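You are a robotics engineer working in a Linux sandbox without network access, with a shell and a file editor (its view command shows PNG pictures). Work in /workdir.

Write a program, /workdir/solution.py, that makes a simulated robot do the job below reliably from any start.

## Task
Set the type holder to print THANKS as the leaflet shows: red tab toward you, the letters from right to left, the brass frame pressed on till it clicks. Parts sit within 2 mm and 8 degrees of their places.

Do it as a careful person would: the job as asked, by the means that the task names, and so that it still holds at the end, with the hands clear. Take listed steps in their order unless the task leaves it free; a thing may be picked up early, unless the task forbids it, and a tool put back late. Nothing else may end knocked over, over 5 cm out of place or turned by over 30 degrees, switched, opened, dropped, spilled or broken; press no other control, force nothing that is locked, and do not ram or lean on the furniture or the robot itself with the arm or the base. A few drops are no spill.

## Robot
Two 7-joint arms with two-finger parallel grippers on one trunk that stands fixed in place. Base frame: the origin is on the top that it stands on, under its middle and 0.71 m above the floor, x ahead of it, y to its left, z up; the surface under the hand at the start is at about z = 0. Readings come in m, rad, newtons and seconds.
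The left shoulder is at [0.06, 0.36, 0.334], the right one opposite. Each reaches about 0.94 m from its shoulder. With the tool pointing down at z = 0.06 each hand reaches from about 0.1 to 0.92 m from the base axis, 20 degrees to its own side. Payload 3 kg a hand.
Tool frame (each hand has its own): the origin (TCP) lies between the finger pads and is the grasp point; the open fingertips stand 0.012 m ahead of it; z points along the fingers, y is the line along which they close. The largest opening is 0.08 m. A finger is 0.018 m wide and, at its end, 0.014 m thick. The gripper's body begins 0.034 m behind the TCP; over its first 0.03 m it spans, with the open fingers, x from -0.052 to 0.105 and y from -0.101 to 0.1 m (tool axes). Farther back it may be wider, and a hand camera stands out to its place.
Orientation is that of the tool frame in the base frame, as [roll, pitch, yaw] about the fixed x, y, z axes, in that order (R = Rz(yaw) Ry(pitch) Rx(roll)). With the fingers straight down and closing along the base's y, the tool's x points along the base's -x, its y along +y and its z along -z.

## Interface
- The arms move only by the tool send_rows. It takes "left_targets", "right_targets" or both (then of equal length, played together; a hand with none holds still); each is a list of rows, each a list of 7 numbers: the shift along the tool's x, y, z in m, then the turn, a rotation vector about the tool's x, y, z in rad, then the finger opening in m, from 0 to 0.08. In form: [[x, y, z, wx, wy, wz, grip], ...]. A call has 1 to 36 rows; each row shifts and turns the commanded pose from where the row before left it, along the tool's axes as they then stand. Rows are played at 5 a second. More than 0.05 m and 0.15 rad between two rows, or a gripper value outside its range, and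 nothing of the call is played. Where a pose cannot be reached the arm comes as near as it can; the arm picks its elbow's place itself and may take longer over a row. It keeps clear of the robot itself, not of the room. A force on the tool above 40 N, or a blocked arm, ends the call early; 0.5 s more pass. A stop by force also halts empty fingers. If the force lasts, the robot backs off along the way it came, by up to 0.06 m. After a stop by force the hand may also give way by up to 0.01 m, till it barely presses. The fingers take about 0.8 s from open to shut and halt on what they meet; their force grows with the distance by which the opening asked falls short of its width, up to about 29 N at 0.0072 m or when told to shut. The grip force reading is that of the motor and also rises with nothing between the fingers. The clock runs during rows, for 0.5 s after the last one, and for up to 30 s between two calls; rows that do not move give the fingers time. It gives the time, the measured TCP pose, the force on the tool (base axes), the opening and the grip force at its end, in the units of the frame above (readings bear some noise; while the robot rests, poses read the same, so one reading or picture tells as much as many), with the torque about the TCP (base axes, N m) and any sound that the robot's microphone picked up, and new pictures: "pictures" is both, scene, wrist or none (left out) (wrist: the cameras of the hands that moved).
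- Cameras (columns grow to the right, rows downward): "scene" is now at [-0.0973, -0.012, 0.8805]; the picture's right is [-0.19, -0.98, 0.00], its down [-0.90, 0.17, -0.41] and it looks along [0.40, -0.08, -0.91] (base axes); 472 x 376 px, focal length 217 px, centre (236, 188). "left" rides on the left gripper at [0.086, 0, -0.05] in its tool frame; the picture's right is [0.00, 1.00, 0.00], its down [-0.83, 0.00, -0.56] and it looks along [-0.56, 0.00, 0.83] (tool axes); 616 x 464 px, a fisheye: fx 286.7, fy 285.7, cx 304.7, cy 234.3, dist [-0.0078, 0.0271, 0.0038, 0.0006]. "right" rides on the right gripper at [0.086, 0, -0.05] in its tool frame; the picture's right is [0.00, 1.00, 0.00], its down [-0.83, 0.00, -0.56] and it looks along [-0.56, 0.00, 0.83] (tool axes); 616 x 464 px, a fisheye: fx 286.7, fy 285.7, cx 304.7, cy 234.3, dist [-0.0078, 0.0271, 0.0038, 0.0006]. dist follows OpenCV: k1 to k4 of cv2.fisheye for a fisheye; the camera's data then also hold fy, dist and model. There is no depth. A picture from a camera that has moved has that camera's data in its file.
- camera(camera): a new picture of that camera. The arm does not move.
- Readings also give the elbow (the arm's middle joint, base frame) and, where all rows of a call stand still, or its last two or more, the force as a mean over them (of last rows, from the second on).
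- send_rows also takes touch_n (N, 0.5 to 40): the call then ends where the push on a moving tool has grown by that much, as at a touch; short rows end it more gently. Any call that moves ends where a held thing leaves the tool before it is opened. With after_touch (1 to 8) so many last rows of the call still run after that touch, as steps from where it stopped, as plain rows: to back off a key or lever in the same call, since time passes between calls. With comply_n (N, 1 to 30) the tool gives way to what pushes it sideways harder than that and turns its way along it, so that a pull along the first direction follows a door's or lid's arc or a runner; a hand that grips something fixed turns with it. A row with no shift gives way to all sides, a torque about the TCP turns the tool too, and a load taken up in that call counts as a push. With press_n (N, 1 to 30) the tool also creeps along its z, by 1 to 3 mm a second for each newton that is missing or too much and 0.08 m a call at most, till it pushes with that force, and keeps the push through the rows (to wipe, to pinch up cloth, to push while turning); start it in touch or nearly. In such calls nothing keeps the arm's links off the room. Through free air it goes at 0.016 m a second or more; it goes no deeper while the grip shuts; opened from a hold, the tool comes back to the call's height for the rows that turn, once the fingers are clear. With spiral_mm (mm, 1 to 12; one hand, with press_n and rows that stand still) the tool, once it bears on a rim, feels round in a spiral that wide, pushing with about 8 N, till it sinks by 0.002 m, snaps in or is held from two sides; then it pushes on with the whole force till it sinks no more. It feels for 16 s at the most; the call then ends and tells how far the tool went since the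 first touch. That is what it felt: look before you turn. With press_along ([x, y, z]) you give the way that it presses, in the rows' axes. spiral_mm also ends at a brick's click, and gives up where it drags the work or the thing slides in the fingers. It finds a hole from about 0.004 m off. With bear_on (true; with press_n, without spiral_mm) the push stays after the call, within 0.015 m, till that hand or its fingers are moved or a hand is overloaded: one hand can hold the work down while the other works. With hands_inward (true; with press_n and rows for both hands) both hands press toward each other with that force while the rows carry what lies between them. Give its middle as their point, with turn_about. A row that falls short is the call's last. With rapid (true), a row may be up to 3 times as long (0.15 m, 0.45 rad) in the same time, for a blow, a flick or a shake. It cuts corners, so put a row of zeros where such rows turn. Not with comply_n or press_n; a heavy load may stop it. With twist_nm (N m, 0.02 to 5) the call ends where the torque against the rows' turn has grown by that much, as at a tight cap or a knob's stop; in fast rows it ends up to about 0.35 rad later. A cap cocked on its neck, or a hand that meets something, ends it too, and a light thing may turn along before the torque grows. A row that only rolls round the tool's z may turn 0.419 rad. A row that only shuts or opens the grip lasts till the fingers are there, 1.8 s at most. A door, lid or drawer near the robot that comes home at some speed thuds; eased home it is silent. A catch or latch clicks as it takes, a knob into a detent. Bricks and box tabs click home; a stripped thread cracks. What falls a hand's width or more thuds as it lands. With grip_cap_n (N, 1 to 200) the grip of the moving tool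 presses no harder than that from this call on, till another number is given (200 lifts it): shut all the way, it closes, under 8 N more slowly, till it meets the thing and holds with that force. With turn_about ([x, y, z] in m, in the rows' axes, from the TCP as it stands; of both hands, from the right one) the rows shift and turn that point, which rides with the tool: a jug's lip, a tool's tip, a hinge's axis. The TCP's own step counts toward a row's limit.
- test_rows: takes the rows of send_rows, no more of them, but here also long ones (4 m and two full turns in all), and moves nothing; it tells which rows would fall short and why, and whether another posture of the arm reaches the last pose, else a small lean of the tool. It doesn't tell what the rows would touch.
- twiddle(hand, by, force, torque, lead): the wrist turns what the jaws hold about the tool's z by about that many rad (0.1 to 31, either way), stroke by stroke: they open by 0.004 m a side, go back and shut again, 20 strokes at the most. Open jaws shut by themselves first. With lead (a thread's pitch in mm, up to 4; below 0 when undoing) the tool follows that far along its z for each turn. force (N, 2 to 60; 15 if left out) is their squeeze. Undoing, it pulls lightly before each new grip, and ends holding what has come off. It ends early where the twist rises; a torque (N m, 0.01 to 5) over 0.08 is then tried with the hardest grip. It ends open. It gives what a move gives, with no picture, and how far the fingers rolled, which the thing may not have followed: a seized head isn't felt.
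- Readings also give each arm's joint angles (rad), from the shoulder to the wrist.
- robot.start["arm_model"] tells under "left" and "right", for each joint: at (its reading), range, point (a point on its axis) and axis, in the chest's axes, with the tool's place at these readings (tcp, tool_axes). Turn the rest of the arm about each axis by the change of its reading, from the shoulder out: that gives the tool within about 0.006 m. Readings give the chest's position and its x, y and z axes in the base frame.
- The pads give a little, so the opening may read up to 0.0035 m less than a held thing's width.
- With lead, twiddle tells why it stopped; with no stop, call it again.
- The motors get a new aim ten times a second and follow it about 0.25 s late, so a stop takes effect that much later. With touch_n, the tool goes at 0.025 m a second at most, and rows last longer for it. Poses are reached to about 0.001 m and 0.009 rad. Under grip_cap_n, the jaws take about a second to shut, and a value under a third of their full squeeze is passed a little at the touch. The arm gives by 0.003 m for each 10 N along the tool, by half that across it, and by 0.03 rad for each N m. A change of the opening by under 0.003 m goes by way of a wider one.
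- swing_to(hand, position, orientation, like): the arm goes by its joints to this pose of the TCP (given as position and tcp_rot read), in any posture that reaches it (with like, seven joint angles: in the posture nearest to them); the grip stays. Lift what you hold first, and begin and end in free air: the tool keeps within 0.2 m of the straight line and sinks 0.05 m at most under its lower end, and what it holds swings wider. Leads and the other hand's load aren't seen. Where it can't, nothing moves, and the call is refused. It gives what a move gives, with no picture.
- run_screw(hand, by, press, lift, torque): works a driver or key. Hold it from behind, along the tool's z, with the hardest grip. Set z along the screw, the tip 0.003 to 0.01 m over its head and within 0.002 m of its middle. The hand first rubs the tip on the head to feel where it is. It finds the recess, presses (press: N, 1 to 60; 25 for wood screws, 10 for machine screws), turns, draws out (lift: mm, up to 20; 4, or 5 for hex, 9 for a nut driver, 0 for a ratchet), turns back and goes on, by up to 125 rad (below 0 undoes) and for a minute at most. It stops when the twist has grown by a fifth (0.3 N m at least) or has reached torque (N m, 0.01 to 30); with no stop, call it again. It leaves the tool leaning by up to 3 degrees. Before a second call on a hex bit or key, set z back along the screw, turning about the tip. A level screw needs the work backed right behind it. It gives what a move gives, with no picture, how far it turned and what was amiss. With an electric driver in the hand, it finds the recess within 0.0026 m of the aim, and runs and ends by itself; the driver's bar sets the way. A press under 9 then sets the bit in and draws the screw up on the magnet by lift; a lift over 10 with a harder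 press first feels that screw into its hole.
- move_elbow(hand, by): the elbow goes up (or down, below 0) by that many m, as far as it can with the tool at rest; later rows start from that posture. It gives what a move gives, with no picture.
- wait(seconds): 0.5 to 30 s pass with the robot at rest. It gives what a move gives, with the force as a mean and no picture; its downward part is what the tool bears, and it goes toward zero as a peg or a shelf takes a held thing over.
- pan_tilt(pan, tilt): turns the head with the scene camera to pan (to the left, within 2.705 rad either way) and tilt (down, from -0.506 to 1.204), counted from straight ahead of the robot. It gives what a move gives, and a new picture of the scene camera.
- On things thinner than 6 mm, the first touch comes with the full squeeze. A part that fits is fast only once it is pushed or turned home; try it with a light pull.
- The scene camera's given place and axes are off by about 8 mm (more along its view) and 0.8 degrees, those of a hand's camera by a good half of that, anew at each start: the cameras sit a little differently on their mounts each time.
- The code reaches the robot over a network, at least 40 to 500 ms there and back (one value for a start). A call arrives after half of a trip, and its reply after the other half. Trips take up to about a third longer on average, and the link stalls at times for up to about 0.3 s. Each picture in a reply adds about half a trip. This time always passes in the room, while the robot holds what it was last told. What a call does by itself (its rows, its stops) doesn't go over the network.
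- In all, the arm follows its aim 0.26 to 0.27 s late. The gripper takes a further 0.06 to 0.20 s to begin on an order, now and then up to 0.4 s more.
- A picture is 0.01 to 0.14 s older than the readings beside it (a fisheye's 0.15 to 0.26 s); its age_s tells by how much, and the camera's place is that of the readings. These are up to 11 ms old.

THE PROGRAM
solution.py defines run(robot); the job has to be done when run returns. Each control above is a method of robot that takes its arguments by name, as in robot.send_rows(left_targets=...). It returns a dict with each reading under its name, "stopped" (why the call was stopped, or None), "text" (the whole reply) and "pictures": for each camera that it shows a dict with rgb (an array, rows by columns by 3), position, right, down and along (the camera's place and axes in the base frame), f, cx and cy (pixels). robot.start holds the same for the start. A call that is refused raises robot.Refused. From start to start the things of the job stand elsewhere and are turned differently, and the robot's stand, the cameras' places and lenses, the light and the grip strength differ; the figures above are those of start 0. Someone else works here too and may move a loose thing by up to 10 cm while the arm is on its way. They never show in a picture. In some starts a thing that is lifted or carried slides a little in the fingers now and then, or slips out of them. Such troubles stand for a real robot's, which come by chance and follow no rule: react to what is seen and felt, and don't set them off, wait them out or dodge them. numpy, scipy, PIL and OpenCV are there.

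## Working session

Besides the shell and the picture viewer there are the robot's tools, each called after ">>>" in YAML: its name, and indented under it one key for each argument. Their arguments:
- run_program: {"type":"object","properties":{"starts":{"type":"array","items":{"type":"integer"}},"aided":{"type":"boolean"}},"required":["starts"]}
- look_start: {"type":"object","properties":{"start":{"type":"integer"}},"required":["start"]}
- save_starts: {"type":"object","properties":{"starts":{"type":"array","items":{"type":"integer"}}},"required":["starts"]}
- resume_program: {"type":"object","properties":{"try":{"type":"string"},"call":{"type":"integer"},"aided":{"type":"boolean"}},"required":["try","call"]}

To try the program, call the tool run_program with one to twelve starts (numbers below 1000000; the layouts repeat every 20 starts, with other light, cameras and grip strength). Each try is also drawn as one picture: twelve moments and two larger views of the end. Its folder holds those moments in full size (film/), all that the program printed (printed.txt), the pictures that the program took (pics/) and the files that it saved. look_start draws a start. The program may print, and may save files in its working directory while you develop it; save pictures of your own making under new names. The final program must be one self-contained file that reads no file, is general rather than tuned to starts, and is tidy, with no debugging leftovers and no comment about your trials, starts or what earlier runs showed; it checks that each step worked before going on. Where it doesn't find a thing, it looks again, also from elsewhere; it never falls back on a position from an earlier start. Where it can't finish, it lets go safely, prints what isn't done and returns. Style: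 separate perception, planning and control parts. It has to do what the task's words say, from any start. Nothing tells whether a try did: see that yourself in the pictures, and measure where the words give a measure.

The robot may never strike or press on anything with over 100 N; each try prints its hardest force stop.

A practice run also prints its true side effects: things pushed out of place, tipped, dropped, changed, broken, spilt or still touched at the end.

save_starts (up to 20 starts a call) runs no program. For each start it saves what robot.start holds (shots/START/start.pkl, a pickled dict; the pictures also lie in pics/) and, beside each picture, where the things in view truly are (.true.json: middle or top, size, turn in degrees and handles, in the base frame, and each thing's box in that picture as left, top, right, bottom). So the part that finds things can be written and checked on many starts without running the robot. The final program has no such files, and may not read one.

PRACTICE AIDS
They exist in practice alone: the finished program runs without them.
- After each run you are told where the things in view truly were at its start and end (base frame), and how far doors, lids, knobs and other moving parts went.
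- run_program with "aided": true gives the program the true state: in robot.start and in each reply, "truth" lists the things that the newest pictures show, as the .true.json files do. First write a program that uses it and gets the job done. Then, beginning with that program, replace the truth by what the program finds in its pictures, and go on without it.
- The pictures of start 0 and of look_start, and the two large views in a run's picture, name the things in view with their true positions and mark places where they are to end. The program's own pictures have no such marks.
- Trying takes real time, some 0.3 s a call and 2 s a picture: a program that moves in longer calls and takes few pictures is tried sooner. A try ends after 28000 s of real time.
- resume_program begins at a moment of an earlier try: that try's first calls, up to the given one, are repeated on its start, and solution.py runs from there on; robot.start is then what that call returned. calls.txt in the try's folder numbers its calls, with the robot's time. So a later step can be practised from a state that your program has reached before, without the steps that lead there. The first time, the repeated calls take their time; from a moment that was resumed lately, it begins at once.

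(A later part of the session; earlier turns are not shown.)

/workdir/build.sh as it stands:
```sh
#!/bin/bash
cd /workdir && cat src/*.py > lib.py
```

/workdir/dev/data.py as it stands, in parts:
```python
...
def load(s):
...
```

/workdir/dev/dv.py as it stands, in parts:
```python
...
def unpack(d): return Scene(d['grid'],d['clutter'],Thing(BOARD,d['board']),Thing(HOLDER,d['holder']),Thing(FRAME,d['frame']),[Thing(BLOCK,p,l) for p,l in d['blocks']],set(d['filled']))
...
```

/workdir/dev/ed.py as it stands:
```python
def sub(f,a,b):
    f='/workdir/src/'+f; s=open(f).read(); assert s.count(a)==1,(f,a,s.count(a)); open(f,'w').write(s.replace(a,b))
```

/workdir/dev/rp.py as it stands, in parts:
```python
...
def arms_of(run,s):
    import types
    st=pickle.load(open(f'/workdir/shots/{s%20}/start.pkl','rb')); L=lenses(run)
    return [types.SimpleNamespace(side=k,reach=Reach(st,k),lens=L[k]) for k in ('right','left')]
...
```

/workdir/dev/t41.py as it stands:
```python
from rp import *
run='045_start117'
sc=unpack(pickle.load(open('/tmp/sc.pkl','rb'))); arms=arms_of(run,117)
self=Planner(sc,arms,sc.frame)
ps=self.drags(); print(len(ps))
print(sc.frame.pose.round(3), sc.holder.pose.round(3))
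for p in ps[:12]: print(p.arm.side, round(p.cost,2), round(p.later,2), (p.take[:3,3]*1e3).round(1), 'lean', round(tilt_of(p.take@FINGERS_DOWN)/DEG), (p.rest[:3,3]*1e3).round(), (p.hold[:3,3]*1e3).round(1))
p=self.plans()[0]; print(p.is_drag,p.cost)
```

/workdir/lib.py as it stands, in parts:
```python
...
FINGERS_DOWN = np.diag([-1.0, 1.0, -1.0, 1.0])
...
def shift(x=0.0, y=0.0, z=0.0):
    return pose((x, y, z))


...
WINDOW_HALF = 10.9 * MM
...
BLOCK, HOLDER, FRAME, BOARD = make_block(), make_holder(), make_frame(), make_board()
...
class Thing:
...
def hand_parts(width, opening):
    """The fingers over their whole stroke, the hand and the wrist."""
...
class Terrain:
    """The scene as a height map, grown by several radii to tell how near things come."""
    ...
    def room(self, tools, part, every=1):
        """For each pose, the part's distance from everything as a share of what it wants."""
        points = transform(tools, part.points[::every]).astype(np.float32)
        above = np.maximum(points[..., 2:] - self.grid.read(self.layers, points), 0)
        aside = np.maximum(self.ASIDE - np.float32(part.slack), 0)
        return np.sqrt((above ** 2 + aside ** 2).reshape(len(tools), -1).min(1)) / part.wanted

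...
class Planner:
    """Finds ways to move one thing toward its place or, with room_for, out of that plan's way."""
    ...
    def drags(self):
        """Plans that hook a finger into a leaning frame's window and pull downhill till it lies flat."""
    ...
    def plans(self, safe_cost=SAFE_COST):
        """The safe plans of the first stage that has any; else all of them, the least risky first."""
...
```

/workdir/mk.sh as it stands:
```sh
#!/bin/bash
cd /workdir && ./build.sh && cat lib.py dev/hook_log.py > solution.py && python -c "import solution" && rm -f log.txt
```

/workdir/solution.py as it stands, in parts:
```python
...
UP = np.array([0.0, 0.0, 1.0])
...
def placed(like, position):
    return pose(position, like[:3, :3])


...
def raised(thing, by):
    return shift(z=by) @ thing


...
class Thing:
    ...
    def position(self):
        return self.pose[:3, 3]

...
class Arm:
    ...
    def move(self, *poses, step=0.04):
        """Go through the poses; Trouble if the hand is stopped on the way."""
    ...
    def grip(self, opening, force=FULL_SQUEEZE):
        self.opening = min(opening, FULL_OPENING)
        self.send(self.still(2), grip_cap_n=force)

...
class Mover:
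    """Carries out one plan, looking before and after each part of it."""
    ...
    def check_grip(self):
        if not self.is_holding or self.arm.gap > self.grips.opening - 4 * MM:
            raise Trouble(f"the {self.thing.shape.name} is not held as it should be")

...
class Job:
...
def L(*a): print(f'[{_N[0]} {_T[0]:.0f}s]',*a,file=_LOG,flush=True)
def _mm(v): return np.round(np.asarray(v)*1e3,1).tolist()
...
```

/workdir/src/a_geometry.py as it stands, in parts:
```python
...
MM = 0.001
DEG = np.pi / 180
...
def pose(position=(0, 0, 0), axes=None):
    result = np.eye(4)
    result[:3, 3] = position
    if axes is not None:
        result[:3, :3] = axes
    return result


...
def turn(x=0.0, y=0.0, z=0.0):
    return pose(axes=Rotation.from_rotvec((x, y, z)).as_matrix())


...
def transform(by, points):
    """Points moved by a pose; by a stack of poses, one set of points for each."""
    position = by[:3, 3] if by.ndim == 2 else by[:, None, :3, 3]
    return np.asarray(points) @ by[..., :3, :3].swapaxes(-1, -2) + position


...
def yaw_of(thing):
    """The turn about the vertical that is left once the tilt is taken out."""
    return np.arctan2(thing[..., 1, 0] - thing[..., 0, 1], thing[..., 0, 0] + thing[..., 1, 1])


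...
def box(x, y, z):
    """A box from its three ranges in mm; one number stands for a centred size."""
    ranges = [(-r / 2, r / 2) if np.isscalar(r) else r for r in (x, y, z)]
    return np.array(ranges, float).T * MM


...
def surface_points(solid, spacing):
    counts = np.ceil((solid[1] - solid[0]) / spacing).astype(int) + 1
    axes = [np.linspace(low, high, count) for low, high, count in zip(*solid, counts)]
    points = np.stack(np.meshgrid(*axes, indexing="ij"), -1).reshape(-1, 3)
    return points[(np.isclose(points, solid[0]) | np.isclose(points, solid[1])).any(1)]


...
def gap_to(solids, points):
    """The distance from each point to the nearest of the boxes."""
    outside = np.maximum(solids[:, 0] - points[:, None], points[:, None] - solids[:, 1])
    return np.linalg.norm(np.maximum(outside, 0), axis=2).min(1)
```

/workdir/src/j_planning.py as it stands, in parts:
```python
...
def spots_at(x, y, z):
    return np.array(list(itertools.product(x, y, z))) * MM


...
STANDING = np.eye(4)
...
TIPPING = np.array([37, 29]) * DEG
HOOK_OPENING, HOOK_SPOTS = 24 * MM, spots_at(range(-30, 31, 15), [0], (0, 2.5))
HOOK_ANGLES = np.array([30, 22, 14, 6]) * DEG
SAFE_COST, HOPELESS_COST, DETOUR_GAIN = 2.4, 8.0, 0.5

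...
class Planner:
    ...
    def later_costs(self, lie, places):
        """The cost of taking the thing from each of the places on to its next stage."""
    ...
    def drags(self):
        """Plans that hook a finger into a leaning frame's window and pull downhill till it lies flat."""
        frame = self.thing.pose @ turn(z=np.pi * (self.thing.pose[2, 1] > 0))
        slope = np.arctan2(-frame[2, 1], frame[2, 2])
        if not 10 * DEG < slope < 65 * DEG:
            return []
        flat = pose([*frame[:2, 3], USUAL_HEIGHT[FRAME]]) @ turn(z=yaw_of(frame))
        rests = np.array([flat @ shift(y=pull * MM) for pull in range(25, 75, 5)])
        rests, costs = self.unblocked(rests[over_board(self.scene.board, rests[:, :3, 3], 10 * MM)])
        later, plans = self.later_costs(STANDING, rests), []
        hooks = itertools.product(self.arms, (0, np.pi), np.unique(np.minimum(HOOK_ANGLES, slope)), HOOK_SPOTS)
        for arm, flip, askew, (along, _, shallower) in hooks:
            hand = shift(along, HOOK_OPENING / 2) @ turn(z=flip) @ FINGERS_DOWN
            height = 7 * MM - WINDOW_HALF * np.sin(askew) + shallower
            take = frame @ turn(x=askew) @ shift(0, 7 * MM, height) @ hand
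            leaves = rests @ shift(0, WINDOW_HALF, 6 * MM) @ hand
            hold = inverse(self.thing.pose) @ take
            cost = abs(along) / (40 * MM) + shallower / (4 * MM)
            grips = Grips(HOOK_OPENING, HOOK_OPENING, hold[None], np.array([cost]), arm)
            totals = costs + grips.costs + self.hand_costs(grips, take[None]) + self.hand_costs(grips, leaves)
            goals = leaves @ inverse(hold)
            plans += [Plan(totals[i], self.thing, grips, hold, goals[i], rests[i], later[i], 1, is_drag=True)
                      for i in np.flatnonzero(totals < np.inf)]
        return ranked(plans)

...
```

```bash
cd /workdir/dev; export OMP_NUM_THREADS=1; grep -n "def box" -A12 ../src/a_geometry.py; grep -n "FRAME_SEAT\|USUAL_HEIGHT =" -A1 ../src/*.py | head -20; cat > t44.py <<'EOF'
from rp import *
import sys
run='045_start117'; arms=arms_of(run,117)
base=pickle.load(open('/tmp/scs.pkl','rb'))[0]
hollow=np.array([box(166,(10.9,27),(-2.5,0)),box(166,(-27,-10.9),(-2.5,0)),box(166,(24.5,27),(-14.5,0)),box(166,(-27,-24.5),(-14.5,0)),
  box((69.4,83),54,(-2.5,0)),box((-83,-69.4),54,(-2.5,0)),box((80.5,83),54,(-14.5,0)),box((-83,-80.5),54,(-14.5,0))])
skin=np.vstack([surface_points(s,1.0*MM) for s in hollow])
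def leaning(sc,side,slope,yaw,along):
    H=sc.holder
    R=turn(z=yaw_of(H.pose)+yaw*DEG+(np.pi if side>0 else 0))@turn(x=slope*DEG)
    low=transform(R,skin)[:,2].min()
    def at(d): return pose([*transform(H.pose,[along*MM,side*d*MM,0])[:2],0.012-low])@R
    body=[Thing(HOLDER,H.pose),*sc.seated]
    for d in np.arange(70,0,-0.5):
        P=transform(at(d),skin); P=P[P[:,2]>0.0185]
        if min(t.gap_to(P).min() for t in body)==0: return at(d+0.5),d
    return None,None
cases=[(s,sl,y,a) for s in (-1,1) for sl in (15,22,30,38,46,54,62) for y,a in ((0,0),(5,5),(-8,-10))]
if __name__=='__main__':
  for c in cases:
    sc=unpack(base); sc.blocks=[]; P,d=leaning(sc,*c)
    if P is None: continue
    sc.frame=Thing(FRAME,P); pl=Planner(sc,arms,sc.frame); t=time.time(); dr=pl.drags(); t=time.time()-t; ps=pl.plans()
    print(c,'d',d,(P[:3,3]*1e3).round(),'drags',len(dr),dr and round(dr[0].cost,2),'best',ps and (ps[0].is_drag,round(ps[0].cost,2)),'%.1fs'%t,flush=True)
EOF
time python t44.py
```

```text
97:def box(x, y, z):
98-    """A box from its three ranges in mm; one number stands for a centred size."""
99-    ranges = [(-r / 2, r / 2) if np.isscalar(r) else r for r in (x, y, z)]
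100-    return np.array(ranges, float).T * MM
101-
102-
103-def corners(solid):
104-    return np.array(list(itertools.product(*solid.T)))
105-
106-
107-def surface_points(solid, spacing):
108-    counts = np.ceil((solid[1] - solid[0]) / spacing).astype(int) + 1
109-    axes = [np.linspace(low, high, count) for low, high, count in zip(*solid, counts)]
../src/b_models.py:146:FRAME_SEAT = shift(z=2.5 * MM)
../src/b_models.py:147:USUAL_HEIGHT = {BOARD: BOARD_HEIGHT, HOLDER: BOARD_HEIGHT + HOLDER_HEIGHT, FRAME: BOARD_HEIGHT + 14.5 * MM}
../src/b_models.py-148-
--
../src/h_scene.py:66:    seat = holder.pose @ FRAME_SEAT
../src/h_scene.py-67-    heights = transform(inverse(seat) @ frame.pose, FRAME.corners)[:, 2] - FRAME.corners[:, 2]
--
../src/j_planning.py:259:        seat, half_turn = FRAME_SEAT, True
../src/j_planning.py-260-    else:
(-1, 15, 0, 0) d 53.5 [196.  60.  33.] drags 120 0.8 best (True, np.float64(0.8)) 0.4s
(-1, 15, 5, 5) d 60.0 [189.  55.  33.] drags 60 1.58 best (False, np.float64(3.52)) 0.3s
(-1, 15, -8, -10) d 63.5 [186.  70.  33.] drags 252 0.77 best (True, np.float64(0.77)) 0.3s
(-1, 22, 0, 0) d 54.0 [195.  60.  36.] drags 120 0.79 best (True, np.float64(0.79)) 0.3s
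(-1, 22, 5, 5) d 61.0 [188.  55.  36.] drags 120 1.54 best (False, np.float64(4.76)) 0.3s
(-1, 22, -8, -10) d 64.0 [185.  70.  36.] drags 252 0.78 best (True, np.float64(0.78)) 0.3s
(-1, 30, 0, 0) d 40.5 [209.  60.  38.] drags 160 1.48 best (True, np.float64(1.48)) 0.3s
(-1, 30, 5, 5) d 46.0 [203.  55.  38.] drags 160 1.49 best (True, np.float64(1.49)) 0.3s
(-1, 30, -8, -10) d 49.0 [200.  70.  38.] drags 336 0.72 best (True, np.float64(0.72)) 0.3s
(-1, 38, 0, 0) d 40.0 [209.  60.  40.] drags 60 1.62 best (True, np.float64(1.62)) 0.3s
(-1, 38, 5, 5) d 45.5 [204.  55.  40.] drags 120 1.61 best (True, np.float64(1.61)) 0.3s
(-1, 38, -8, -10) d 48.5 [201.  70.  40.] drags 252 0.85 best (True, np.float64(0.85)) 0.3s
(-1, 46, 0, 0) d 35.5 [214.  60.  41.] drags 60 2.59 best (True, np.float64(2.59)) 0.3s
(-1, 46, 5, 5) d 40.5 [209.  55.  41.] drags 80 1.79 best (True, np.float64(1.79)) 0.3s
(-1, 46, -8, -10) d 43.0 [206.  70.  41.] drags 168 1.03 best (True, np.float64(1.03)) 0.3s
(-1, 54, 0, 0) d 20.5 [229.  60.  42.] drags 0 [] best [] 0.3s
(-1, 54, 5, 5) d 28.5 [221.  55.  42.] drags 4 3.42 best (True, np.float64(3.42)) 0.3s
(-1, 54, -8, -10) d 30.0 [219.  70.  42.] drags 12 2.81 best (True, np.float64(2.81)) 0.3s
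(-1, 62, 0, 0) d 21.5 [228.  60.  43.] drags 0 [] best [] 0.3s
(-1, 62, 5, 5) d 28.0 [221.  55.  43.] drags 0 [] best [] 0.3s
(-1, 62, -8, -10) d 31.5 [218.  70.  43.] drags 0 [] best [] 0.4s
(1, 15, 0, 0) d 53.5 [304.  60.  33.] drags 600 0.0 best (True, np.float64(0.0)) 0.5s
(1, 15, 5, 5) d 60.5 [311.  55.  33.] drags 600 0.0 best (True, np.float64(0.0)) 0.5s
(1, 15, -8, -10) d 65.0 [315.  70.  33.] drags 600 0.0 best (True, np.float64(0.0)) 0.4s
(1, 22, 0, 0) d 54.0 [304.  60.  36.] drags 600 0.0 best (True, np.float64(0.0)) 0.4s
(1, 22, 5, 5) d 61.5 [312.  55.  36.] drags 600 0.0 best (True, np.float64(0.0)) 0.4s
(1, 22, -8, -10) d 65.5 [316.  70.  36.] drags 600 0.0 best (True, np.float64(0.0)) 0.4s
(1, 30, 0, 0) d 40.5 [291.  60.  38.] drags 800 0.0 best (True, np.float64(0.0)) 0.4s
(1, 30, 5, 5) d 52.0 [302.  55.  38.] drags 800 0.0 best (True, np.float64(0.0)) 0.4s
(1, 30, -8, -10) d 56.0 [306.  70.  38.] drags 800 0.0 best (True, np.float64(0.0)) 0.4s
(1, 38, 0, 0) d 40.0 [290.  60.  40.] drags 600 0.01 best (True, np.float64(0.01)) 0.4s
(1, 38, 5, 5) d 46.5 [297.  55.  40.] drags 600 0.01 best (True, np.float64(0.01)) 0.4s
(1, 38, -8, -10) d 51.0 [301.  70.  40.] drags 600 0.01 best (True, np.float64(0.01)) 0.4s
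(1, 46, 0, 0) d 35.5 [286.  60.  41.] drags 300 0.59 best (True, np.float64(0.59)) 0.4s
(1, 46, 5, 5) d 43.5 [294.  55.  41.] drags 400 0.02 best (True, np.float64(0.02)) 0.4s
(1, 46, -8, -10) d 47.5 [298.  70.  41.] drags 400 0.02 best (True, np.float64(0.02)) 0.4s
(1, 54, 0, 0) d 20.5 [271.  60.  42.] drags 0 [] best [] 0.4s
(1, 54, 5, 5) d 42.5 [293.  55.  42.] drags 200 0.5 best (True, np.float64(0.5)) 0.4s
(1, 54, -8, -10) d 47.0 [297.  70.  42.] drags 200 0.5 best (True, np.float64(0.5)) 0.4s
(1, 62, 0, 0) d 21.5 [272.  60.  43.] drags 0 [] best [] 0.4s
(1, 62, 5, 5) d 42.5 [293.  55.  43.] drags 0 [] best [] 0.4s
(1, 62, -8, -10) d 46.5 [297.  70.  43.] drags 0 [] best [] 0.4s
real	1m54.369s
user	1m54.255s
sys	0m0.100s
```

```bash
cd /workdir/dev; export OMP_NUM_THREADS=1; cat > t45.py <<'EOF'
from t44 import *
scs=[unpack(d) for d in pickle.load(open('/tmp/scs.pkl','rb'))+[pickle.load(open('/tmp/sc.pkl','rb'))]]
for c in [(-1,50,0,0),(-1,54,5,5),(-1,54,-8,-10),(-1,58,5,5),(-1,62,5,5),(-1,62,-8,-10),(1,62,5,5),(1,62,-8,-10)]:
    sc=unpack(base); sc.frame=Thing(FRAME,leaning(sc,*c)[0]); scs.append(sc)
T=[Terrain(sc,sc.frame) for sc in scs]
for op in (24,21):
  parts=hand_parts(op*MM,op*MM)
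  for y in (7,8):
    for askew in (38,34,30,26,22,18,14):
        r=[]
        for sc,t in zip(scs,T):
            frame = sc.frame.pose @ turn(z=np.pi * (sc.frame.pose[2, 1] > 0))
            takes=np.array([frame @ turn(x=askew*DEG) @ shift(0, y * MM, 7 * MM - WINDOW_HALF * np.sin(askew*DEG) + sh*MM)@shift(al*MM, op*MM / 2) @ FINGERS_DOWN for sh in (0,2.5) for al in (-45,-30,-15,0,15,30,45)])
            r.append(np.min([t.room(takes,p) for p in parts],0).max())
        print(op,y,askew,np.round(r,2))
EOF
time python t45.py
```

```text
24 7 38 [0.   0.   0.   0.   0.21 0.34 0.22 0.29 0.89 0.   0.  ]
24 7 34 [0.02 0.06 0.11 0.   0.4  0.62 0.39 0.39 0.39 0.   0.  ]
24 7 30 [0.24 0.26 0.3  0.   0.66 0.94 0.51 0.   0.   0.   0.  ]
24 7 26 [0.46 0.49 0.51 0.   0.61 0.61 0.04 0.   0.   0.   0.  ]
24 7 22 [0.7  0.72 0.76 0.   0.14 0.14 0.   0.   0.   0.   0.  ]
24 7 18 [0.59 0.58 0.7  0.   0.   0.   0.   0.   0.   0.   0.  ]
24 7 14 [0.14 0.11 0.23 0.   0.   0.   0.   0.   0.   0.   0.  ]
24 8 38 [0.   0.   0.   0.   0.2  0.61 0.26 0.3  0.78 0.   0.  ]
24 8 34 [0.   0.   0.06 0.   0.33 0.76 0.47 0.27 0.27 0.   0.  ]
24 8 30 [0.21 0.22 0.26 0.   0.56 1.   0.39 0.   0.   0.   0.  ]
24 8 26 [0.38 0.41 0.46 0.   0.49 0.49 0.   0.   0.   0.   0.  ]
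24 8 22 [0.62 0.66 0.71 0.   0.   0.   0.   0.   0.   0.   0.  ]
24 8 18 [0.47 0.46 0.58 0.   0.   0.   0.   0.   0.   0.   0.  ]
24 8 14 [0.01 0.   0.1  0.   0.   0.   0.   0.   0.   0.   0.  ]
21 7 38 [0.   0.   0.   0.   0.21 0.34 0.22 0.29 0.9  0.   0.  ]
21 7 34 [0.02 0.06 0.11 0.   0.4  0.62 0.39 0.4  0.59 0.   0.  ]
21 7 30 [0.24 0.26 0.3  0.   0.66 0.81 0.62 0.31 0.31 0.   0.  ]
21 7 26 [0.46 0.49 0.51 0.   0.81 0.67 0.44 0.   0.   0.   0.  ]
21 7 22 [0.7  0.72 0.76 0.   0.53 0.53 0.04 0.   0.   0.   0.  ]
21 7 18 [0.86 0.88 0.93 0.   0.14 0.14 0.   0.   0.   0.   0.  ]
21 7 14 [0.52 0.51 0.63 0.   0.   0.   0.   0.   0.   0.   0.  ]
21 8 38 [0.   0.   0.   0.   0.2  0.61 0.26 0.3  0.83 0.   0.  ]
21 8 34 [0.   0.   0.06 0.   0.33 0.76 0.47 0.4  0.62 0.   0.  ]
21 8 30 [0.21 0.22 0.26 0.   0.56 1.   0.68 0.18 0.18 0.   0.  ]
21 8 26 [0.38 0.41 0.46 0.   0.81 0.62 0.31 0.   0.   0.   0.  ]
21 8 22 [0.62 0.66 0.71 0.   0.4  0.4  0.   0.   0.   0.   0.  ]
21 8 18 [0.83 0.81 0.92 0.   0.   0.   0.   0.   0.   0.   0.  ]
21 8 14 [0.4  0.38 0.5  0.   0.   0.   0.   0.   0.   0.   0.  ]
real	0m24.596s
user	0m24.486s
sys	0m0.076s
```

```bash
cd /workdir; export OMP_NUM_THREADS=1; cat > /tmp/e2.py <<'EOF'
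import sys; sys.path.insert(0,'/workdir/dev')
from ed import sub
sub('j_planning.py','''HOOK_OPENING, HOOK_SPOTS = 24 * MM, spots_at(range(-30, 31, 15), [0], (0, 2.5))
HOOK_ANGLES = np.array([30, 22, 14, 6]) * DEG
''','''HOOK_OPENING, HOOK_SPOTS = 22 * MM, spots_at(range(-45, 46, 15), [0], (0, 2.5))
HOOK_ANGLES = np.arange(18, 35, 4) * DEG
''')
sub('j_planning.py','''        later, plans = self.later_costs(STANDING, rests), []
        hooks = itertools.product(self.arms, (0, np.pi), np.unique(np.minimum(HOOK_ANGLES, slope)), HOOK_SPOTS)
        for arm, flip, askew, (along, _, shallower) in hooks:
''','''        later, angles, plans = self.later_costs(STANDING, rests), set(np.minimum(HOOK_ANGLES, slope)), []
        hooks = itertools.product(self.arms, (0, np.pi), angles, HOOK_SPOTS)
        for arm, flip, askew, (along, _, shallower) in hooks:
''')
EOF
python /tmp/e2.py; ./build.sh; cat > dev/hook_drop.py <<'EOF'


# ---- practice only: let the frame fall on its way, to test the recovery ----
_RNG=[None]; _LEFT=[DROPS]
_lu3=Mover.line_up
def _drop(s,tool,height):
    if _RNG[0] is None: _RNG[0]=np.random.default_rng(SEED+int(abs(s.scene.board.position[0])*1e7)%100000)
    if s.thing.shape is FRAME and _LEFT[0]:
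        _LEFT[0]-=1; f=_RNG[0].uniform(0.1,1.15); arm=s.arm
        over=raised(tool,arm.aim[2,3]-tool[2,3])
        p=(1-min(f,1))*arm.aim[:3,3]+min(f,1)*over[:3,3]-UP*max(f-1,0)/0.15*0.024
        arm.move(placed(arm.aim,p),step=0.02)
        arm.grip(s.grips.width+0.01); arm.move(raised(arm.aim,0.03)); arm.grip(0.045); L('DROPPED',round(f,2),_mm(p-tool[:3,3])); s.check_grip()
    return _lu3(s,tool,height)
Mover.line_up=_drop
_nw=[0]; _lt3=Job.learn_from_trouble
def _lt4(s):
    import sys
    _lt3(s); _nw[0]=_nw[0]+1 if 'no way' in str(sys.exc_info()[1]) or 'not to be seen' in str(sys.exc_info()[1]) else 0
    if _nw[0]>=3: raise SystemError('give up')
Job.learn_from_trouble=_lt4
_run3=run
def run(robot):
    try: _run3(robot)
    except SystemError: print('gave up')
EOF
cat > mkdrop.sh <<'EOF'
#!/bin/bash
cd /workdir && ./mk.sh && (echo; echo "DROPS=$1; SEED=$2"; cat dev/hook_drop.py) >> solution.py && python -c "import solution" && rm -f log.txt
EOF
./mkdrop.sh 3 0; cd dev; python t41.py | tail -5
```

```text
right 2.56 1.03 [200.1  37.3  38.5] lean 28 [152.  72.  27.] [-30.   15.2  11.4]
right 2.61 0.97 [200.2  37.3  39.2] lean 24 [162.  71.  27.] [-30.   14.7  11.8]
right 2.65 1.0 [200.2  37.3  39.2] lean 24 [157.  72.  27.] [-30.   14.7  11.8]
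left 2.67 0.97 [200.1  37.3  38.5] lean 28 [162.  71.  27.] [-30.   15.2  11.4]
True 2.2045085637018804
```

>>> run_program:
  starts: [0,1,2,3,4,5,6,7,8,17]
  aided: true

```text
start 0: the program ran to its end; ended at 860 s after 455 calls; force stops 0; side effects: none; picture: runs/050_start0/film.png
truly, at the start (base frame, m): type holder middle [0.23, -0.052, 0.023], turned -86.0 degrees; letter t block middle [0.467, 0.093, 0.014], turned 44.0 degrees; letter h block middle [0.222, -0.178, 0.026], turned -130.0 degrees; letter a block middle [0.457, -0.025, 0.014], turned -88.0 degrees; letter n block middle [0.468, -0.08, 0.014], turned -73.0 degrees; letter k block middle [0.298, 0.109, 0.01], turned 99.0 degrees; letter s block middle [0.46, -0.132, 0.014], turned 100.0 degrees; brass frame middle [0.159, -0.057, 0.02], turned -86.0 degrees; stamp leaflet middle [0.637, 0.089, 0.133], turned -90.0 degrees; flask lid middle [0.717, -0.188, 0.147], turned -90.0 degrees; phone stand middle [0.402, -0.273, 0.037], turned -114.0 degrees; olive gel pen cap middle [0.4, 0.114, 0.004], turned 81.0 degrees; vacuum flask middle [0.717, -0.188, 0.073], turned -90.0 degrees; letter l block middle [0.38, -0.072, 0.026], turned -86.0 degrees; letter e block middle [0.313, -0.017, 0.026], turned -86.0 degrees; frosted gel pen cap middle [0.319, 0.137, 0.004], turned -102.0 degrees
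truly, at the end (base frame, m): type holder middle [0.226, -0.052, 0.023], turned -87.0 degrees; letter t block middle [0.235, -0.11, 0.036], turned -87.0 degrees; letter h block middle [0.233, -0.086, 0.036], turned -87.0 degrees; letter a block middle [0.232, -0.063, 0.036], turned -86.0 degrees; letter n block middle [0.231, -0.04, 0.036], turned -87.0 degrees; letter k block middle [0.229, -0.017, 0.036], turned -87.0 degrees; letter s block middle [0.227, 0.006, 0.036], turned 93.0 degrees; brass frame middle [0.185, -0.054, 0.039], turned -86.0 degrees; pen holder middle [0.427, 0.526, 0.051], turned -83.0 degrees; wooden pen tray middle [0.235, -0.6, 0.012], turned 0.0 degrees; grey rollerball pen middle [0.284, 0.515, 0.005], turned -92.0 degrees; wiping cloth middle [0.475, -0.62, 0.001], its own corners [[0.376, -0.512, 0.001], [0.365, -0.705, 0.003], [0.561, -0.719, 0.004], [0.573, -0.525, 0.003]], 100% lying open; olive gel pen middle [0.283, 0.479, 0.004], turned -94.0 degrees; aqua click pen middle [0.35, 0.456, 0.005], turned -104.0 degrees; thick black marker middle [0.282, 0.453, 0.008], turned -97.0 degrees
Looking again: the H does not go into its pocket
Looking again: the frame is not held as it should be
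Looking again: the frame is not where it was
Looking again: there is no way to take the frame
Looking again: there is no way to take the frame
Looking again: there is no way to take the frame
gave up

start 1: the program ran to its end; ended at 895 s after 493 calls; force stops 0; side effects: none; picture: runs/050_start1/film.png
truly, at the start (base frame, m): type holder middle [0.234, -0.063, 0.023], turned -93.0 degrees; letter t block middle [0.299, 0.109, 0.012], turned -175.0 degrees; letter h block middle [0.457, 0.058, 0.014], turned 175.0 degrees; letter a block middle [0.459, -0.175, 0.014], turned 29.0 degrees; letter n block middle [0.461, 0.097, 0.01], turned 74.0 degrees; letter k block middle [0.186, 0.098, 0.012], turned -160.0 degrees; letter s block middle [0.319, -0.004, 0.026], turned -91.0 degrees; brass frame middle [0.162, -0.06, 0.02], turned -93.0 degrees; flask lid middle [0.717, -0.188, 0.147], turned -90.0 degrees; vacuum flask middle [0.717, -0.188, 0.073], turned -90.0 degrees; stamp leaflet middle [0.618, 0.13, 0.133], turned -97.0 degrees; remote control middle [0.679, -0.242, 0.007], turned -99.0 degrees; frosted glass bowl middle [0.693, -0.37, 0.021], turned -90.0 degrees; phone stand middle [0.402, -0.273, 0.037], turned -114.0 degrees; long grey twin marker cap middle [0.313, 0.277, 0.012], turned -88.0 degrees; olive gel pen cap middle [0.397, 0.094, 0.004], turned -99.0 degrees
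truly, at the end (base frame, m): type holder middle [0.233, -0.062, 0.023], turned -93.0 degrees; letter t block middle [0.235, -0.121, 0.036], turned -93.0 degrees; letter h block middle [0.236, -0.097, 0.036], turned 87.0 degrees; letter a block middle [0.237, -0.074, 0.036], turned -93.0 degrees; letter n block middle [0.238, -0.051, 0.036], turned 87.0 degrees; letter k block middle [0.24, -0.027, 0.036], turned -93.0 degrees; letter s block middle [0.241, -0.005, 0.036], turned -93.0 degrees; brass frame middle [0.238, -0.063, 0.03], turned -93.0 degrees; pen holder middle [0.427, 0.526, 0.051], turned -83.0 degrees; grey rollerball pen middle [0.284, 0.515, 0.005], turned -92.0 degrees; wooden pen tray middle [0.235, -0.6, 0.012], turned 0.0 degrees; olive gel pen middle [0.283, 0.479, 0.004], turned -94.0 degrees; aqua click pen middle [0.35, 0.456, 0.005], turned -104.0 degrees; thick black marker middle [0.282, 0.453, 0.008], turned -97.0 degrees; wiping cloth middle [0.475, -0.62, 0.001], its own corners [[0.376, -0.512, 0.001], [0.365, -0.705, 0.003], [0.561, -0.719, 0.004], [0.573, -0.525, 0.003]], 100% lying open; black brush pen middle [0.323, 0.434, 0.005], turned -98.0 degrees
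truly, parts that move: pen button slides from 0 (shut) to 5 (open) mm: -0 at the start, -0 to -0 on the way, -0 at the end
Looking again: the frame is not held as it should be
Looking again: the frame is not held as it should be
Looking again: the frame is not held as it should be
Done: the holder is set for THANKS and the frame is on.

start 2: the program ran to its end; ended at 1065 s after 475 calls; force stops 0; side effects: olive pen/cap was pushed out of place; picture: runs/050_start2/film.png
truly, at the start (base frame, m): type holder middle [0.245, 0.06, 0.023], turned -90.0 degrees; letter t block middle [0.457, -0.094, 0.014], turned 60.0 degrees; letter h block middle [0.474, 0.045, 0.014], turned 102.0 degrees; letter a block middle [0.469, 0.182, 0.014], turned 51.0 degrees; letter n block middle [0.311, -0.1, 0.012], turned -161.0 degrees; letter k block middle [0.216, -0.053, 0.026], turned 97.0 degrees; letter s block middle [0.325, 0.021, 0.026], turned 133.0 degrees; brass frame middle [0.173, 0.06, 0.02], turned -90.0 degrees; flask lid middle [0.717, -0.088, 0.147], turned -90.0 degrees; vacuum flask middle [0.717, -0.088, 0.073], turned -90.0 degrees; stamp leaflet middle [0.624, 0.191, 0.133], turned -94.0 degrees; remote control middle [0.679, -0.142, 0.007], turned -99.0 degrees; frosted glass bowl middle [0.693, -0.27, 0.021], turned -90.0 degrees; olive gel pen cap middle [0.4, 0.214, 0.004], turned 81.0 degrees; frosted gel pen cap middle [0.319, 0.237, 0.004], turned -102.0 degrees; plain twin-tip pen cap middle [0.322, 0.312, 0.004], turned -142.0 degrees
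truly, at the end (base frame, m): type holder middle [0.245, 0.06, 0.023], turned -90.0 degrees; letter t block middle [0.25, 0.001, 0.036], turned -90.0 degrees; letter h block middle [0.25, 0.024, 0.036], turned 90.0 degrees; letter a block middle [0.251, 0.048, 0.036], turned -90.0 degrees; letter n block middle [0.25, 0.071, 0.036], turned -90.0 degrees; letter k block middle [0.25, 0.095, 0.036], turned -91.0 degrees; letter s block middle [0.25, 0.118, 0.036], turned 90.0 degrees; brass frame middle [0.313, 0.061, 0.033], turned -92.0 degrees; pen holder middle [0.427, 0.626, 0.051], turned -83.0 degrees; aqua click pen middle [0.35, 0.556, 0.005], turned -104.0 degrees; grey rollerball pen middle [0.284, 0.615, 0.005], turned -92.0 degrees; thick black marker middle [0.282, 0.553, 0.008], turned -97.0 degrees; black brush pen middle [0.323, 0.534, 0.005], turned -98.0 degrees; olive gel pen middle [0.283, 0.579, 0.004], turned -94.0 degrees; black double marker middle [0.317, 0.522, 0.005], turned -99.0 degrees; peach gel pen middle [0.296, 0.515, 0.005], turned -99.0 degrees
truly, parts that move: pen button slides from 0 (shut) to 5 (open) mm: -0 at the start, -0 to -0 on the way, -0 at the end
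Looking again: the block is not held as it should be
Looking again: the frame is not held as it should be
Looking again: the frame is not held as it should be
Looking again: there is no way to take the frame
Looking again: there is no way to take the frame
Looking again: there is no way to take the frame
gave up

start 3: the program ran to its end; ended at 1187 s after 518 calls; force stops 0; side effects: none; picture: runs/050_start3/film.png
truly, at the start (base frame, m): type holder middle [0.254, -0.125, 0.023], turned -94.0 degrees; letter t block middle [0.354, -0.192, 0.014], turned -112.0 degrees; letter h block middle [0.405, -0.197, 0.01], turned 65.0 degrees; letter a block middle [0.155, -0.09, 0.026], turned 24.0 degrees; letter n block middle [0.375, 0.131, 0.014], turned -64.0 degrees; letter k block middle [0.378, -0.145, 0.026], turned 177.0 degrees; letter s block middle [0.363, 0.086, 0.026], turned 90.0 degrees; brass frame middle [0.183, 0.026, 0.02], turned 1.0 degrees; stamp leaflet middle [0.571, 0.069, 0.133], turned -89.0 degrees; flask lid middle [0.717, -0.188, 0.147], turned -90.0 degrees; vacuum flask middle [0.717, -0.188, 0.073], turned -90.0 degrees; phone stand middle [0.402, -0.273, 0.037], turned -114.0 degrees; remote control middle [0.679, -0.242, 0.007], turned -99.0 degrees; frosted glass bowl middle [0.693, -0.37, 0.021], turned -90.0 degrees; olive gel pen cap middle [0.401, 0.112, 0.004], turned 87.0 degrees; letter l block middle [0.393, -0.07, 0.026], turned -90.0 degrees
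truly, at the end (base frame, m): type holder middle [0.256, -0.093, 0.023], turned -90.0 degrees; letter t block middle [0.261, -0.151, 0.036], turned -90.0 degrees; letter h block middle [0.26, -0.128, 0.036], turned 89.0 degrees; letter a block middle [0.261, -0.105, 0.036], turned -91.0 degrees; letter n block middle [0.261, -0.082, 0.036], turned -90.0 degrees; letter k block middle [0.261, -0.058, 0.036], turned -91.0 degrees; letter s block middle [0.261, -0.035, 0.036], turned 90.0 degrees; brass frame middle [0.199, -0.096, 0.02], turned 90.0 degrees; pen holder middle [0.427, 0.525, 0.051], turned -84.0 degrees; wooden pen tray middle [0.235, -0.6, 0.012], turned 0.0 degrees; grey rollerball pen middle [0.284, 0.515, 0.005], turned -92.0 degrees; olive gel pen middle [0.283, 0.479, 0.004], turned -94.0 degrees; wiping cloth middle [0.475, -0.62, 0.001], its own corners [[0.376, -0.512, 0.001], [0.365, -0.705, 0.003], [0.561, -0.719, 0.004], [0.573, -0.525, 0.003]], 100% lying open; aqua click pen middle [0.35, 0.456, 0.005], turned -104.0 degrees; thick black marker middle [0.282, 0.453, 0.008], turned -97.0 degrees; black brush pen middle [0.323, 0.434, 0.005], turned -98.0 degrees
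Looking again: the block is not where it was
Looking again: the right hand did not get there (stopped in row 10 (right hand): the held thing left the tool)
Looking again: the frame is not held as it should be
Looking again: the frame is not held as it should be
Looking again: there is no way to take the frame
Looking again: there is no way to take the frame
Looking again: there is no way to take the frame
gave up

start 4: the program ran to its end; ended at 637 s after 341 calls; force stops 0; side effects: none; picture: runs/050_start4/film.png
truly, at the start (base frame, m): type holder middle [0.248, -0.045, 0.023], turned -91.0 degrees; letter t block middle [0.471, -0.096, 0.014], turned 110.0 degrees; letter h block middle [0.476, 0.039, 0.014], turned -168.0 degrees; letter a block middle [0.459, 0.002, 0.01], turned -87.0 degrees; letter n block middle [0.356, -0.156, 0.026], turned -41.0 degrees; letter k block middle [0.231, 0.084, 0.026], turned -11.0 degrees; letter s block middle [0.347, 0.145, 0.018], turned 128.0 degrees; brass frame middle [0.158, -0.042, 0.02], turned -105.0 degrees; stamp leaflet middle [0.617, 0.126, 0.133], turned -95.0 degrees; flask lid middle [0.717, -0.188, 0.147], turned -90.0 degrees; vacuum flask middle [0.717, -0.188, 0.073], turned -90.0 degrees; phone stand middle [0.402, -0.273, 0.037], turned -114.0 degrees; letter l block middle [0.396, -0.077, 0.026], turned -91.0 degrees; remote control middle [0.679, -0.242, 0.007], turned -99.0 degrees; frosted glass bowl middle [0.693, -0.37, 0.021], turned -90.0 degrees; olive gel pen cap middle [0.4, 0.114, 0.004], turned 81.0 degrees
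truly, at the end (base frame, m): type holder middle [0.248, -0.046, 0.023], turned -91.0 degrees; letter t block middle [0.251, -0.104, 0.036], turned -91.0 degrees; letter h block middle [0.252, -0.081, 0.036], turned -91.0 degrees; letter a block middle [0.253, -0.057, 0.036], turned -91.0 degrees; letter n block middle [0.253, -0.034, 0.036], turned -91.0 degrees; letter k block middle [0.253, -0.011, 0.036], turned -91.0 degrees; letter s block middle [0.254, 0.012, 0.036], turned 89.0 degrees; brass frame middle [0.201, -0.044, 0.023], turned -92.0 degrees; pen holder middle [0.427, 0.526, 0.051], turned -83.0 degrees; wooden pen tray middle [0.235, -0.6, 0.012], turned 0.0 degrees; grey rollerball pen middle [0.284, 0.515, 0.005], turned -92.0 degrees; wiping cloth middle [0.475, -0.62, 0.001], its own corners [[0.376, -0.512, 0.001], [0.365, -0.705, 0.003], [0.561, -0.719, 0.004], [0.573, -0.525, 0.003]], 100% lying open; olive gel pen middle [0.283, 0.479, 0.004], turned -94.0 degrees; aqua click pen middle [0.35, 0.456, 0.005], turned -104.0 degrees; thick black marker middle [0.282, 0.453, 0.008], turned -97.0 degrees
Looking again: the frame is not held as it should be
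Looking again: there is no way to take the frame
Looking again: there is no way to take the frame
Looking again: there is no way to take the holder
gave up

start 5: the program ran to its end; ended at 1017 s after 478 calls; force stops 0; side effects: none; picture: runs/050_start5/film.png
truly, at the start (base frame, m): type holder middle [0.306, 0.18, 0.023], turned -97.0 degrees; letter t block middle [0.287, 0.048, 0.026], turned -34.0 degrees; letter h block middle [0.426, -0.014, 0.026], turned -61.0 degrees; letter a block middle [0.505, 0.019, 0.01], turned 89.0 degrees; letter n block middle [0.501, 0.145, 0.014], turned 64.0 degrees; letter k block middle [0.515, -0.028, 0.012], turned -106.0 degrees; letter s block middle [0.398, 0.264, 0.014], turned 14.0 degrees; brass frame middle [0.223, 0.11, 0.02], turned -90.0 degrees; flask lid middle [0.767, -0.038, 0.147], turned -90.0 degrees; long grey twin marker cap middle [0.363, 0.427, 0.012], turned -88.0 degrees; sketching pencil guard middle [0.373, 0.409, 0.004], turned -90.0 degrees; charcoal pencil guard middle [0.369, 0.443, 0.004], turned -88.0 degrees; long red twin marker cap middle [0.362, 0.434, 0.005], turned -88.0 degrees; blue gel pen cap middle [0.35, 0.416, 0.009], turned -89.0 degrees; long fine liner cap middle [0.361, 0.401, 0.005], turned -90.0 degrees; long black twin marker cap middle [0.362, 0.381, 0.004], turned -90.0 degrees
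truly, at the end (base frame, m): type holder middle [0.307, 0.164, 0.023], turned -90.0 degrees; letter t block middle [0.312, 0.106, 0.036], turned -90.0 degrees; letter h block middle [0.312, 0.129, 0.036], turned -89.0 degrees; letter a block middle [0.312, 0.153, 0.036], turned -90.0 degrees; letter n block middle [0.312, 0.176, 0.036], turned 90.0 degrees; letter k block middle [0.312, 0.199, 0.036], turned -89.0 degrees; letter s block middle [0.311, 0.223, 0.036], turned 90.0 degrees; brass frame middle [0.312, 0.164, 0.031], turned -90.0 degrees; pen holder middle [0.477, 0.676, 0.051], turned -83.0 degrees; thick black marker middle [0.332, 0.603, 0.008], turned -97.0 degrees; long double marker cap middle [0.302, 0.583, 0.006], turned 81.0 degrees; black double marker middle [0.367, 0.572, 0.005], turned -99.0 degrees; black brush pen middle [0.373, 0.584, 0.005], turned -98.0 degrees; peach gel pen middle [0.346, 0.565, 0.005], turned -99.0 degrees; olive gel pen middle [0.333, 0.629, 0.004], turned -94.0 degrees; grey twin-tip pen middle [0.337, 0.556, 0.004], turned -100.0 degrees
truly, parts that move: pen button slides from 0 (shut) to 5 (open) mm: -0 at the start, -0 to -0 on the way, -0 at the end
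Looking again: the right hand did not get there (stopped in row 10 (right hand): the held thing left the tool)
Looking again: the right hand did not get there (stopped in row 11 (right hand): the held thing left the tool)
Looking again: the frame is not held as it should be
Looking again: the holder is not to be seen
Done: the holder is set for THANKS and the frame is on.

start 6: the program ran to its end; ended at 590 s after 318 calls; force stops 0; side effects: none; picture: runs/050_start6/film.png
truly, at the start (base frame, m): type holder middle [0.245, 0.01, 0.023], turned -90.0 degrees; letter t block middle [0.472, 0.069, 0.014], turned 112.0 degrees; letter h block middle [0.184, -0.109, 0.026], turned -68.0 degrees; letter a block middle [0.325, 0.154, 0.014], turned -98.0 degrees; letter n block middle [0.357, 0.079, 0.026], turned -179.0 degrees; letter k block middle [0.311, -0.019, 0.026], turned 32.0 degrees; letter s block middle [0.324, -0.149, 0.012], turned 165.0 degrees; brass frame middle [0.173, 0.01, 0.02], turned -90.0 degrees; stamp leaflet middle [0.609, 0.136, 0.133], turned -88.0 degrees; phone stand middle [0.402, -0.223, 0.037], turned -114.0 degrees; flask lid middle [0.717, -0.138, 0.147], turned -90.0 degrees; frosted glass bowl middle [0.693, -0.32, 0.021], turned -90.0 degrees; olive gel pen cap middle [0.4, 0.164, 0.004], turned 81.0 degrees; remote control middle [0.679, -0.192, 0.007], turned -99.0 degrees; vacuum flask middle [0.717, -0.138, 0.073], turned -90.0 degrees; letter l block middle [0.393, -0.02, 0.026], turned -90.0 degrees
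truly, at the end (base frame, m): type holder middle [0.245, 0.01, 0.023], turned -90.0 degrees; letter t block middle [0.251, -0.048, 0.036], turned -90.0 degrees; letter h block middle [0.25, -0.025, 0.036], turned -89.0 degrees; letter a block middle [0.25, -0.001, 0.036], turned -90.0 degrees; letter n block middle [0.25, 0.022, 0.036], turned 90.0 degrees; letter k block middle [0.25, 0.046, 0.036], turned -89.0 degrees; letter s block middle [0.25, 0.069, 0.036], turned 89.0 degrees; brass frame middle [0.25, 0.011, 0.03], turned -90.0 degrees; pen holder middle [0.427, 0.575, 0.051], turned -84.0 degrees; grey rollerball pen middle [0.284, 0.565, 0.005], turned -92.0 degrees; aqua click pen middle [0.35, 0.506, 0.005], turned -104.0 degrees; olive gel pen middle [0.283, 0.529, 0.004], turned -94.0 degrees; thick black marker middle [0.282, 0.503, 0.008], turned -97.0 degrees; black brush pen middle [0.323, 0.484, 0.005], turned -98.0 degrees; wooden pen tray middle [0.235, -0.55, 0.012], turned 0.0 degrees; black double marker middle [0.317, 0.472, 0.005], turned -99.0 degrees
truly, parts that move: pen button slides from 0 (shut) to 5 (open) mm: -0 at the start, -0 to -0 on the way, -0 at the end
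Looking again: the frame is not held as it should be
Looking again: the holder is not to be seen
Done: the holder is set for THANKS and the frame is on.

start 7: the program ran to its end; ended at 1037 s after 497 calls; force stops 0; side effects: none; picture: runs/050_start7/film.png
truly, at the start (base frame, m): type holder middle [0.245, 0.06, 0.023], turned -90.0 degrees; letter t block middle [0.294, 0.186, 0.026], turned 71.0 degrees; letter h block middle [0.444, -0.088, 0.014], turned 158.0 degrees; letter a block middle [0.222, -0.1, 0.012], turned 163.0 degrees; letter n block middle [0.407, 0.09, 0.026], turned 21.0 degrees; letter k block middle [0.455, 0.047, 0.01], turned -86.0 degrees; letter s block middle [0.472, -0.013, 0.014], turned -9.0 degrees; brass frame middle [0.173, 0.06, 0.02], turned -90.0 degrees; flask lid middle [0.717, -0.088, 0.147], turned -90.0 degrees; stamp leaflet middle [0.637, 0.229, 0.133], turned -88.0 degrees; vacuum flask middle [0.717, -0.088, 0.073], turned -90.0 degrees; phone stand middle [0.402, -0.173, 0.037], turned -114.0 degrees; frosted glass bowl middle [0.693, -0.27, 0.021], turned -90.0 degrees; remote control middle [0.679, -0.142, 0.007], turned -99.0 degrees; olive gel pen cap middle [0.4, 0.214, 0.004], turned 81.0 degrees; letter l block middle [0.393, 0.03, 0.026], turned -90.0 degrees
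truly, at the end (base frame, m): type holder middle [0.245, 0.06, 0.023], turned -90.0 degrees; letter t block middle [0.249, 0.001, 0.036], turned -90.0 degrees; letter h block middle [0.249, 0.025, 0.036], turned 89.0 degrees; letter a block middle [0.25, 0.048, 0.036], turned -90.0 degrees; letter n block middle [0.25, 0.071, 0.036], turned 90.0 degrees; letter k block middle [0.25, 0.095, 0.036], turned -90.0 degrees; letter s block middle [0.25, 0.118, 0.036], turned 89.0 degrees; brass frame middle [0.25, 0.06, 0.031], turned -90.0 degrees; pen holder middle [0.427, 0.626, 0.051], turned -83.0 degrees; aqua click pen middle [0.35, 0.556, 0.005], turned -104.0 degrees; thick black marker middle [0.282, 0.553, 0.008], turned -97.0 degrees; grey rollerball pen middle [0.284, 0.615, 0.005], turned -92.0 degrees; black brush pen middle [0.323, 0.534, 0.005], turned -98.0 degrees; olive gel pen middle [0.283, 0.579, 0.004], turned -94.0 degrees; black double marker middle [0.317, 0.522, 0.005], turned -99.0 degrees; peach gel pen middle [0.296, 0.515, 0.005], turned -99.0 degrees
truly, parts that move: pen button slides from 0 (shut) to 5 (open) mm: -0 at the start, -0 to -0 on the way, -0 at the end
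Looking again: the block is not where it was
Looking again: the frame is not held as it should be
Looking again: the frame is not held as it should be
Looking again: the frame is not held as it should be
Looking again: the holder is not to be seen
Looking again: there is no way to take the frame
Looking again: the holder is not to be seen
gave up

start 8: the program ran to its end; ended at 880 s after 485 calls; force stops 0; side effects: none; picture: runs/050_start8/film.png
truly, at the start (base frame, m): type holder middle [0.291, 0.006, 0.023], turned -91.0 degrees; letter t block middle [0.362, 0.155, 0.01], turned -168.0 degrees; letter h block middle [0.522, 0.091, 0.014], turned 96.0 degrees; letter a block middle [0.509, 0.022, 0.014], turned 56.0 degrees; letter n block middle [0.329, -0.112, 0.026], turned 73.0 degrees; letter k block middle [0.516, -0.048, 0.014], turned 129.0 degrees; letter s block middle [0.465, 0.083, 0.026], turned 18.0 degrees; brass frame middle [0.219, 0.007, 0.02], turned -91.0 degrees; stamp leaflet middle [0.665, 0.181, 0.133], turned -93.0 degrees; phone stand middle [0.452, -0.223, 0.037], turned -114.0 degrees; flask lid middle [0.767, -0.138, 0.147], turned -90.0 degrees; olive gel pen cap middle [0.45, 0.164, 0.004], turned 81.0 degrees; letter l block middle [0.438, -0.027, 0.026], turned -91.0 degrees; frosted gel pen cap middle [0.369, 0.187, 0.004], turned -101.0 degrees; vacuum flask middle [0.767, -0.138, 0.073], turned -90.0 degrees; plain twin-tip pen cap middle [0.372, 0.262, 0.004], turned -142.0 degrees
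truly, at the end (base frame, m): type holder middle [0.291, 0.006, 0.023], turned -91.0 degrees; letter t block middle [0.295, -0.053, 0.036], turned -91.0 degrees; letter h block middle [0.295, -0.03, 0.036], turned -91.0 degrees; letter a block middle [0.295, -0.006, 0.036], turned -91.0 degrees; letter n block middle [0.296, 0.017, 0.036], turned 89.0 degrees; letter k block middle [0.296, 0.041, 0.036], turned -91.0 degrees; letter s block middle [0.297, 0.064, 0.036], turned -91.0 degrees; brass frame middle [0.296, 0.006, 0.031], turned -91.0 degrees; pen holder middle [0.477, 0.575, 0.051], turned -84.0 degrees; grey rollerball pen middle [0.334, 0.565, 0.005], turned -92.0 degrees; olive gel pen middle [0.333, 0.529, 0.004], turned -94.0 degrees; wooden pen tray middle [0.285, -0.55, 0.012], turned 0.0 degrees; thick black marker middle [0.332, 0.503, 0.008], turned -97.0 degrees; aqua click pen middle [0.4, 0.506, 0.005], turned -104.0 degrees; black brush pen middle [0.373, 0.484, 0.005], turned -98.0 degrees; long double marker cap middle [0.302, 0.483, 0.006], turned 81.0 degrees
truly, parts that move: pen button slides from 0 (shut) to 5 (open) mm: -0 at the start, -0 to -0 on the way, -0 at the end; right table drawer slides from 0 (shut) to 280 (open) mm: 0 at the start, 0 to 0 on the way, 0 at the end
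Looking again: the block is not held as it should be
Looking again: the frame is not held as it should be
Looking again: the frame is not held as it should be
Looking again: there is no way to take the frame
Looking again: there is no way to take the frame
Looking again: the holder is not to be seen
gave up

start 17: the program ran to its end; ended at 651 s after 356 calls; force stops 0; side effects: none; picture: runs/050_start17/film.png
truly, at the start (base frame, m): type holder middle [0.245, 0.06, 0.023], turned -90.0 degrees; letter t block middle [0.344, 0.26, 0.01], turned 60.0 degrees; letter h block middle [0.306, -0.009, 0.026], turned 168.0 degrees; letter a block middle [0.319, -0.057, 0.026], turned -19.0 degrees; letter n block middle [0.257, -0.069, 0.026], turned 42.0 degrees; letter k block middle [0.455, 0.127, 0.014], turned -70.0 degrees; letter s block middle [0.407, -0.093, 0.014], turned 108.0 degrees; brass frame middle [0.158, 0.137, 0.017], turned -95.0 degrees; stamp leaflet middle [0.59, 0.202, 0.133], turned -90.0 degrees; phone stand middle [0.402, -0.173, 0.037], turned -114.0 degrees; olive gel pen cap middle [0.4, 0.214, 0.004], turned 81.0 degrees; frosted glass bowl middle [0.693, -0.27, 0.021], turned -90.0 degrees; flask lid middle [0.717, -0.088, 0.147], turned -90.0 degrees; wiping cloth middle [0.475, -0.52, 0.001], its own corners [[0.376, -0.412, 0.001], [0.365, -0.605, 0.003], [0.561, -0.619, 0.004], [0.573, -0.425, 0.003]], 100% lying open; remote control middle [0.679, -0.142, 0.007], turned -99.0 degrees; letter l block middle [0.393, 0.03, 0.026], turned -90.0 degrees
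truly, at the end (base frame, m): type holder middle [0.245, 0.058, 0.023], turned -90.0 degrees; letter t block middle [0.251, -0.001, 0.036], turned -90.0 degrees; letter h block middle [0.25, 0.023, 0.036], turned 90.0 degrees; letter a block middle [0.25, 0.046, 0.036], turned -90.0 degrees; letter n block middle [0.25, 0.07, 0.036], turned 90.0 degrees; letter k block middle [0.25, 0.093, 0.036], turned -89.0 degrees; letter s block middle [0.25, 0.117, 0.036], turned 90.0 degrees; brass frame middle [0.197, 0.056, 0.023], turned -89.0 degrees; pen holder middle [0.427, 0.626, 0.051], turned -83.0 degrees; aqua click pen middle [0.35, 0.556, 0.005], turned -104.0 degrees; thick black marker middle [0.282, 0.553, 0.008], turned -97.0 degrees; grey rollerball pen middle [0.284, 0.615, 0.005], turned -92.0 degrees; black brush pen middle [0.323, 0.534, 0.005], turned -98.0 degrees; olive gel pen middle [0.283, 0.579, 0.004], turned -94.0 degrees; black double marker middle [0.317, 0.522, 0.005], turned -99.0 degrees; peach gel pen middle [0.296, 0.515, 0.005], turned -99.0 degrees
truly, parts that move: pen button slides from 0 (shut) to 5 (open) mm: -0 at the start, -0 to -0 on the way, -0 at the end
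Looking again: the frame is not held as it should be
Looking again: there is no way to take the frame
Looking again: there is no way to take the frame
Looking again: there is no way to take the frame
gave up
```

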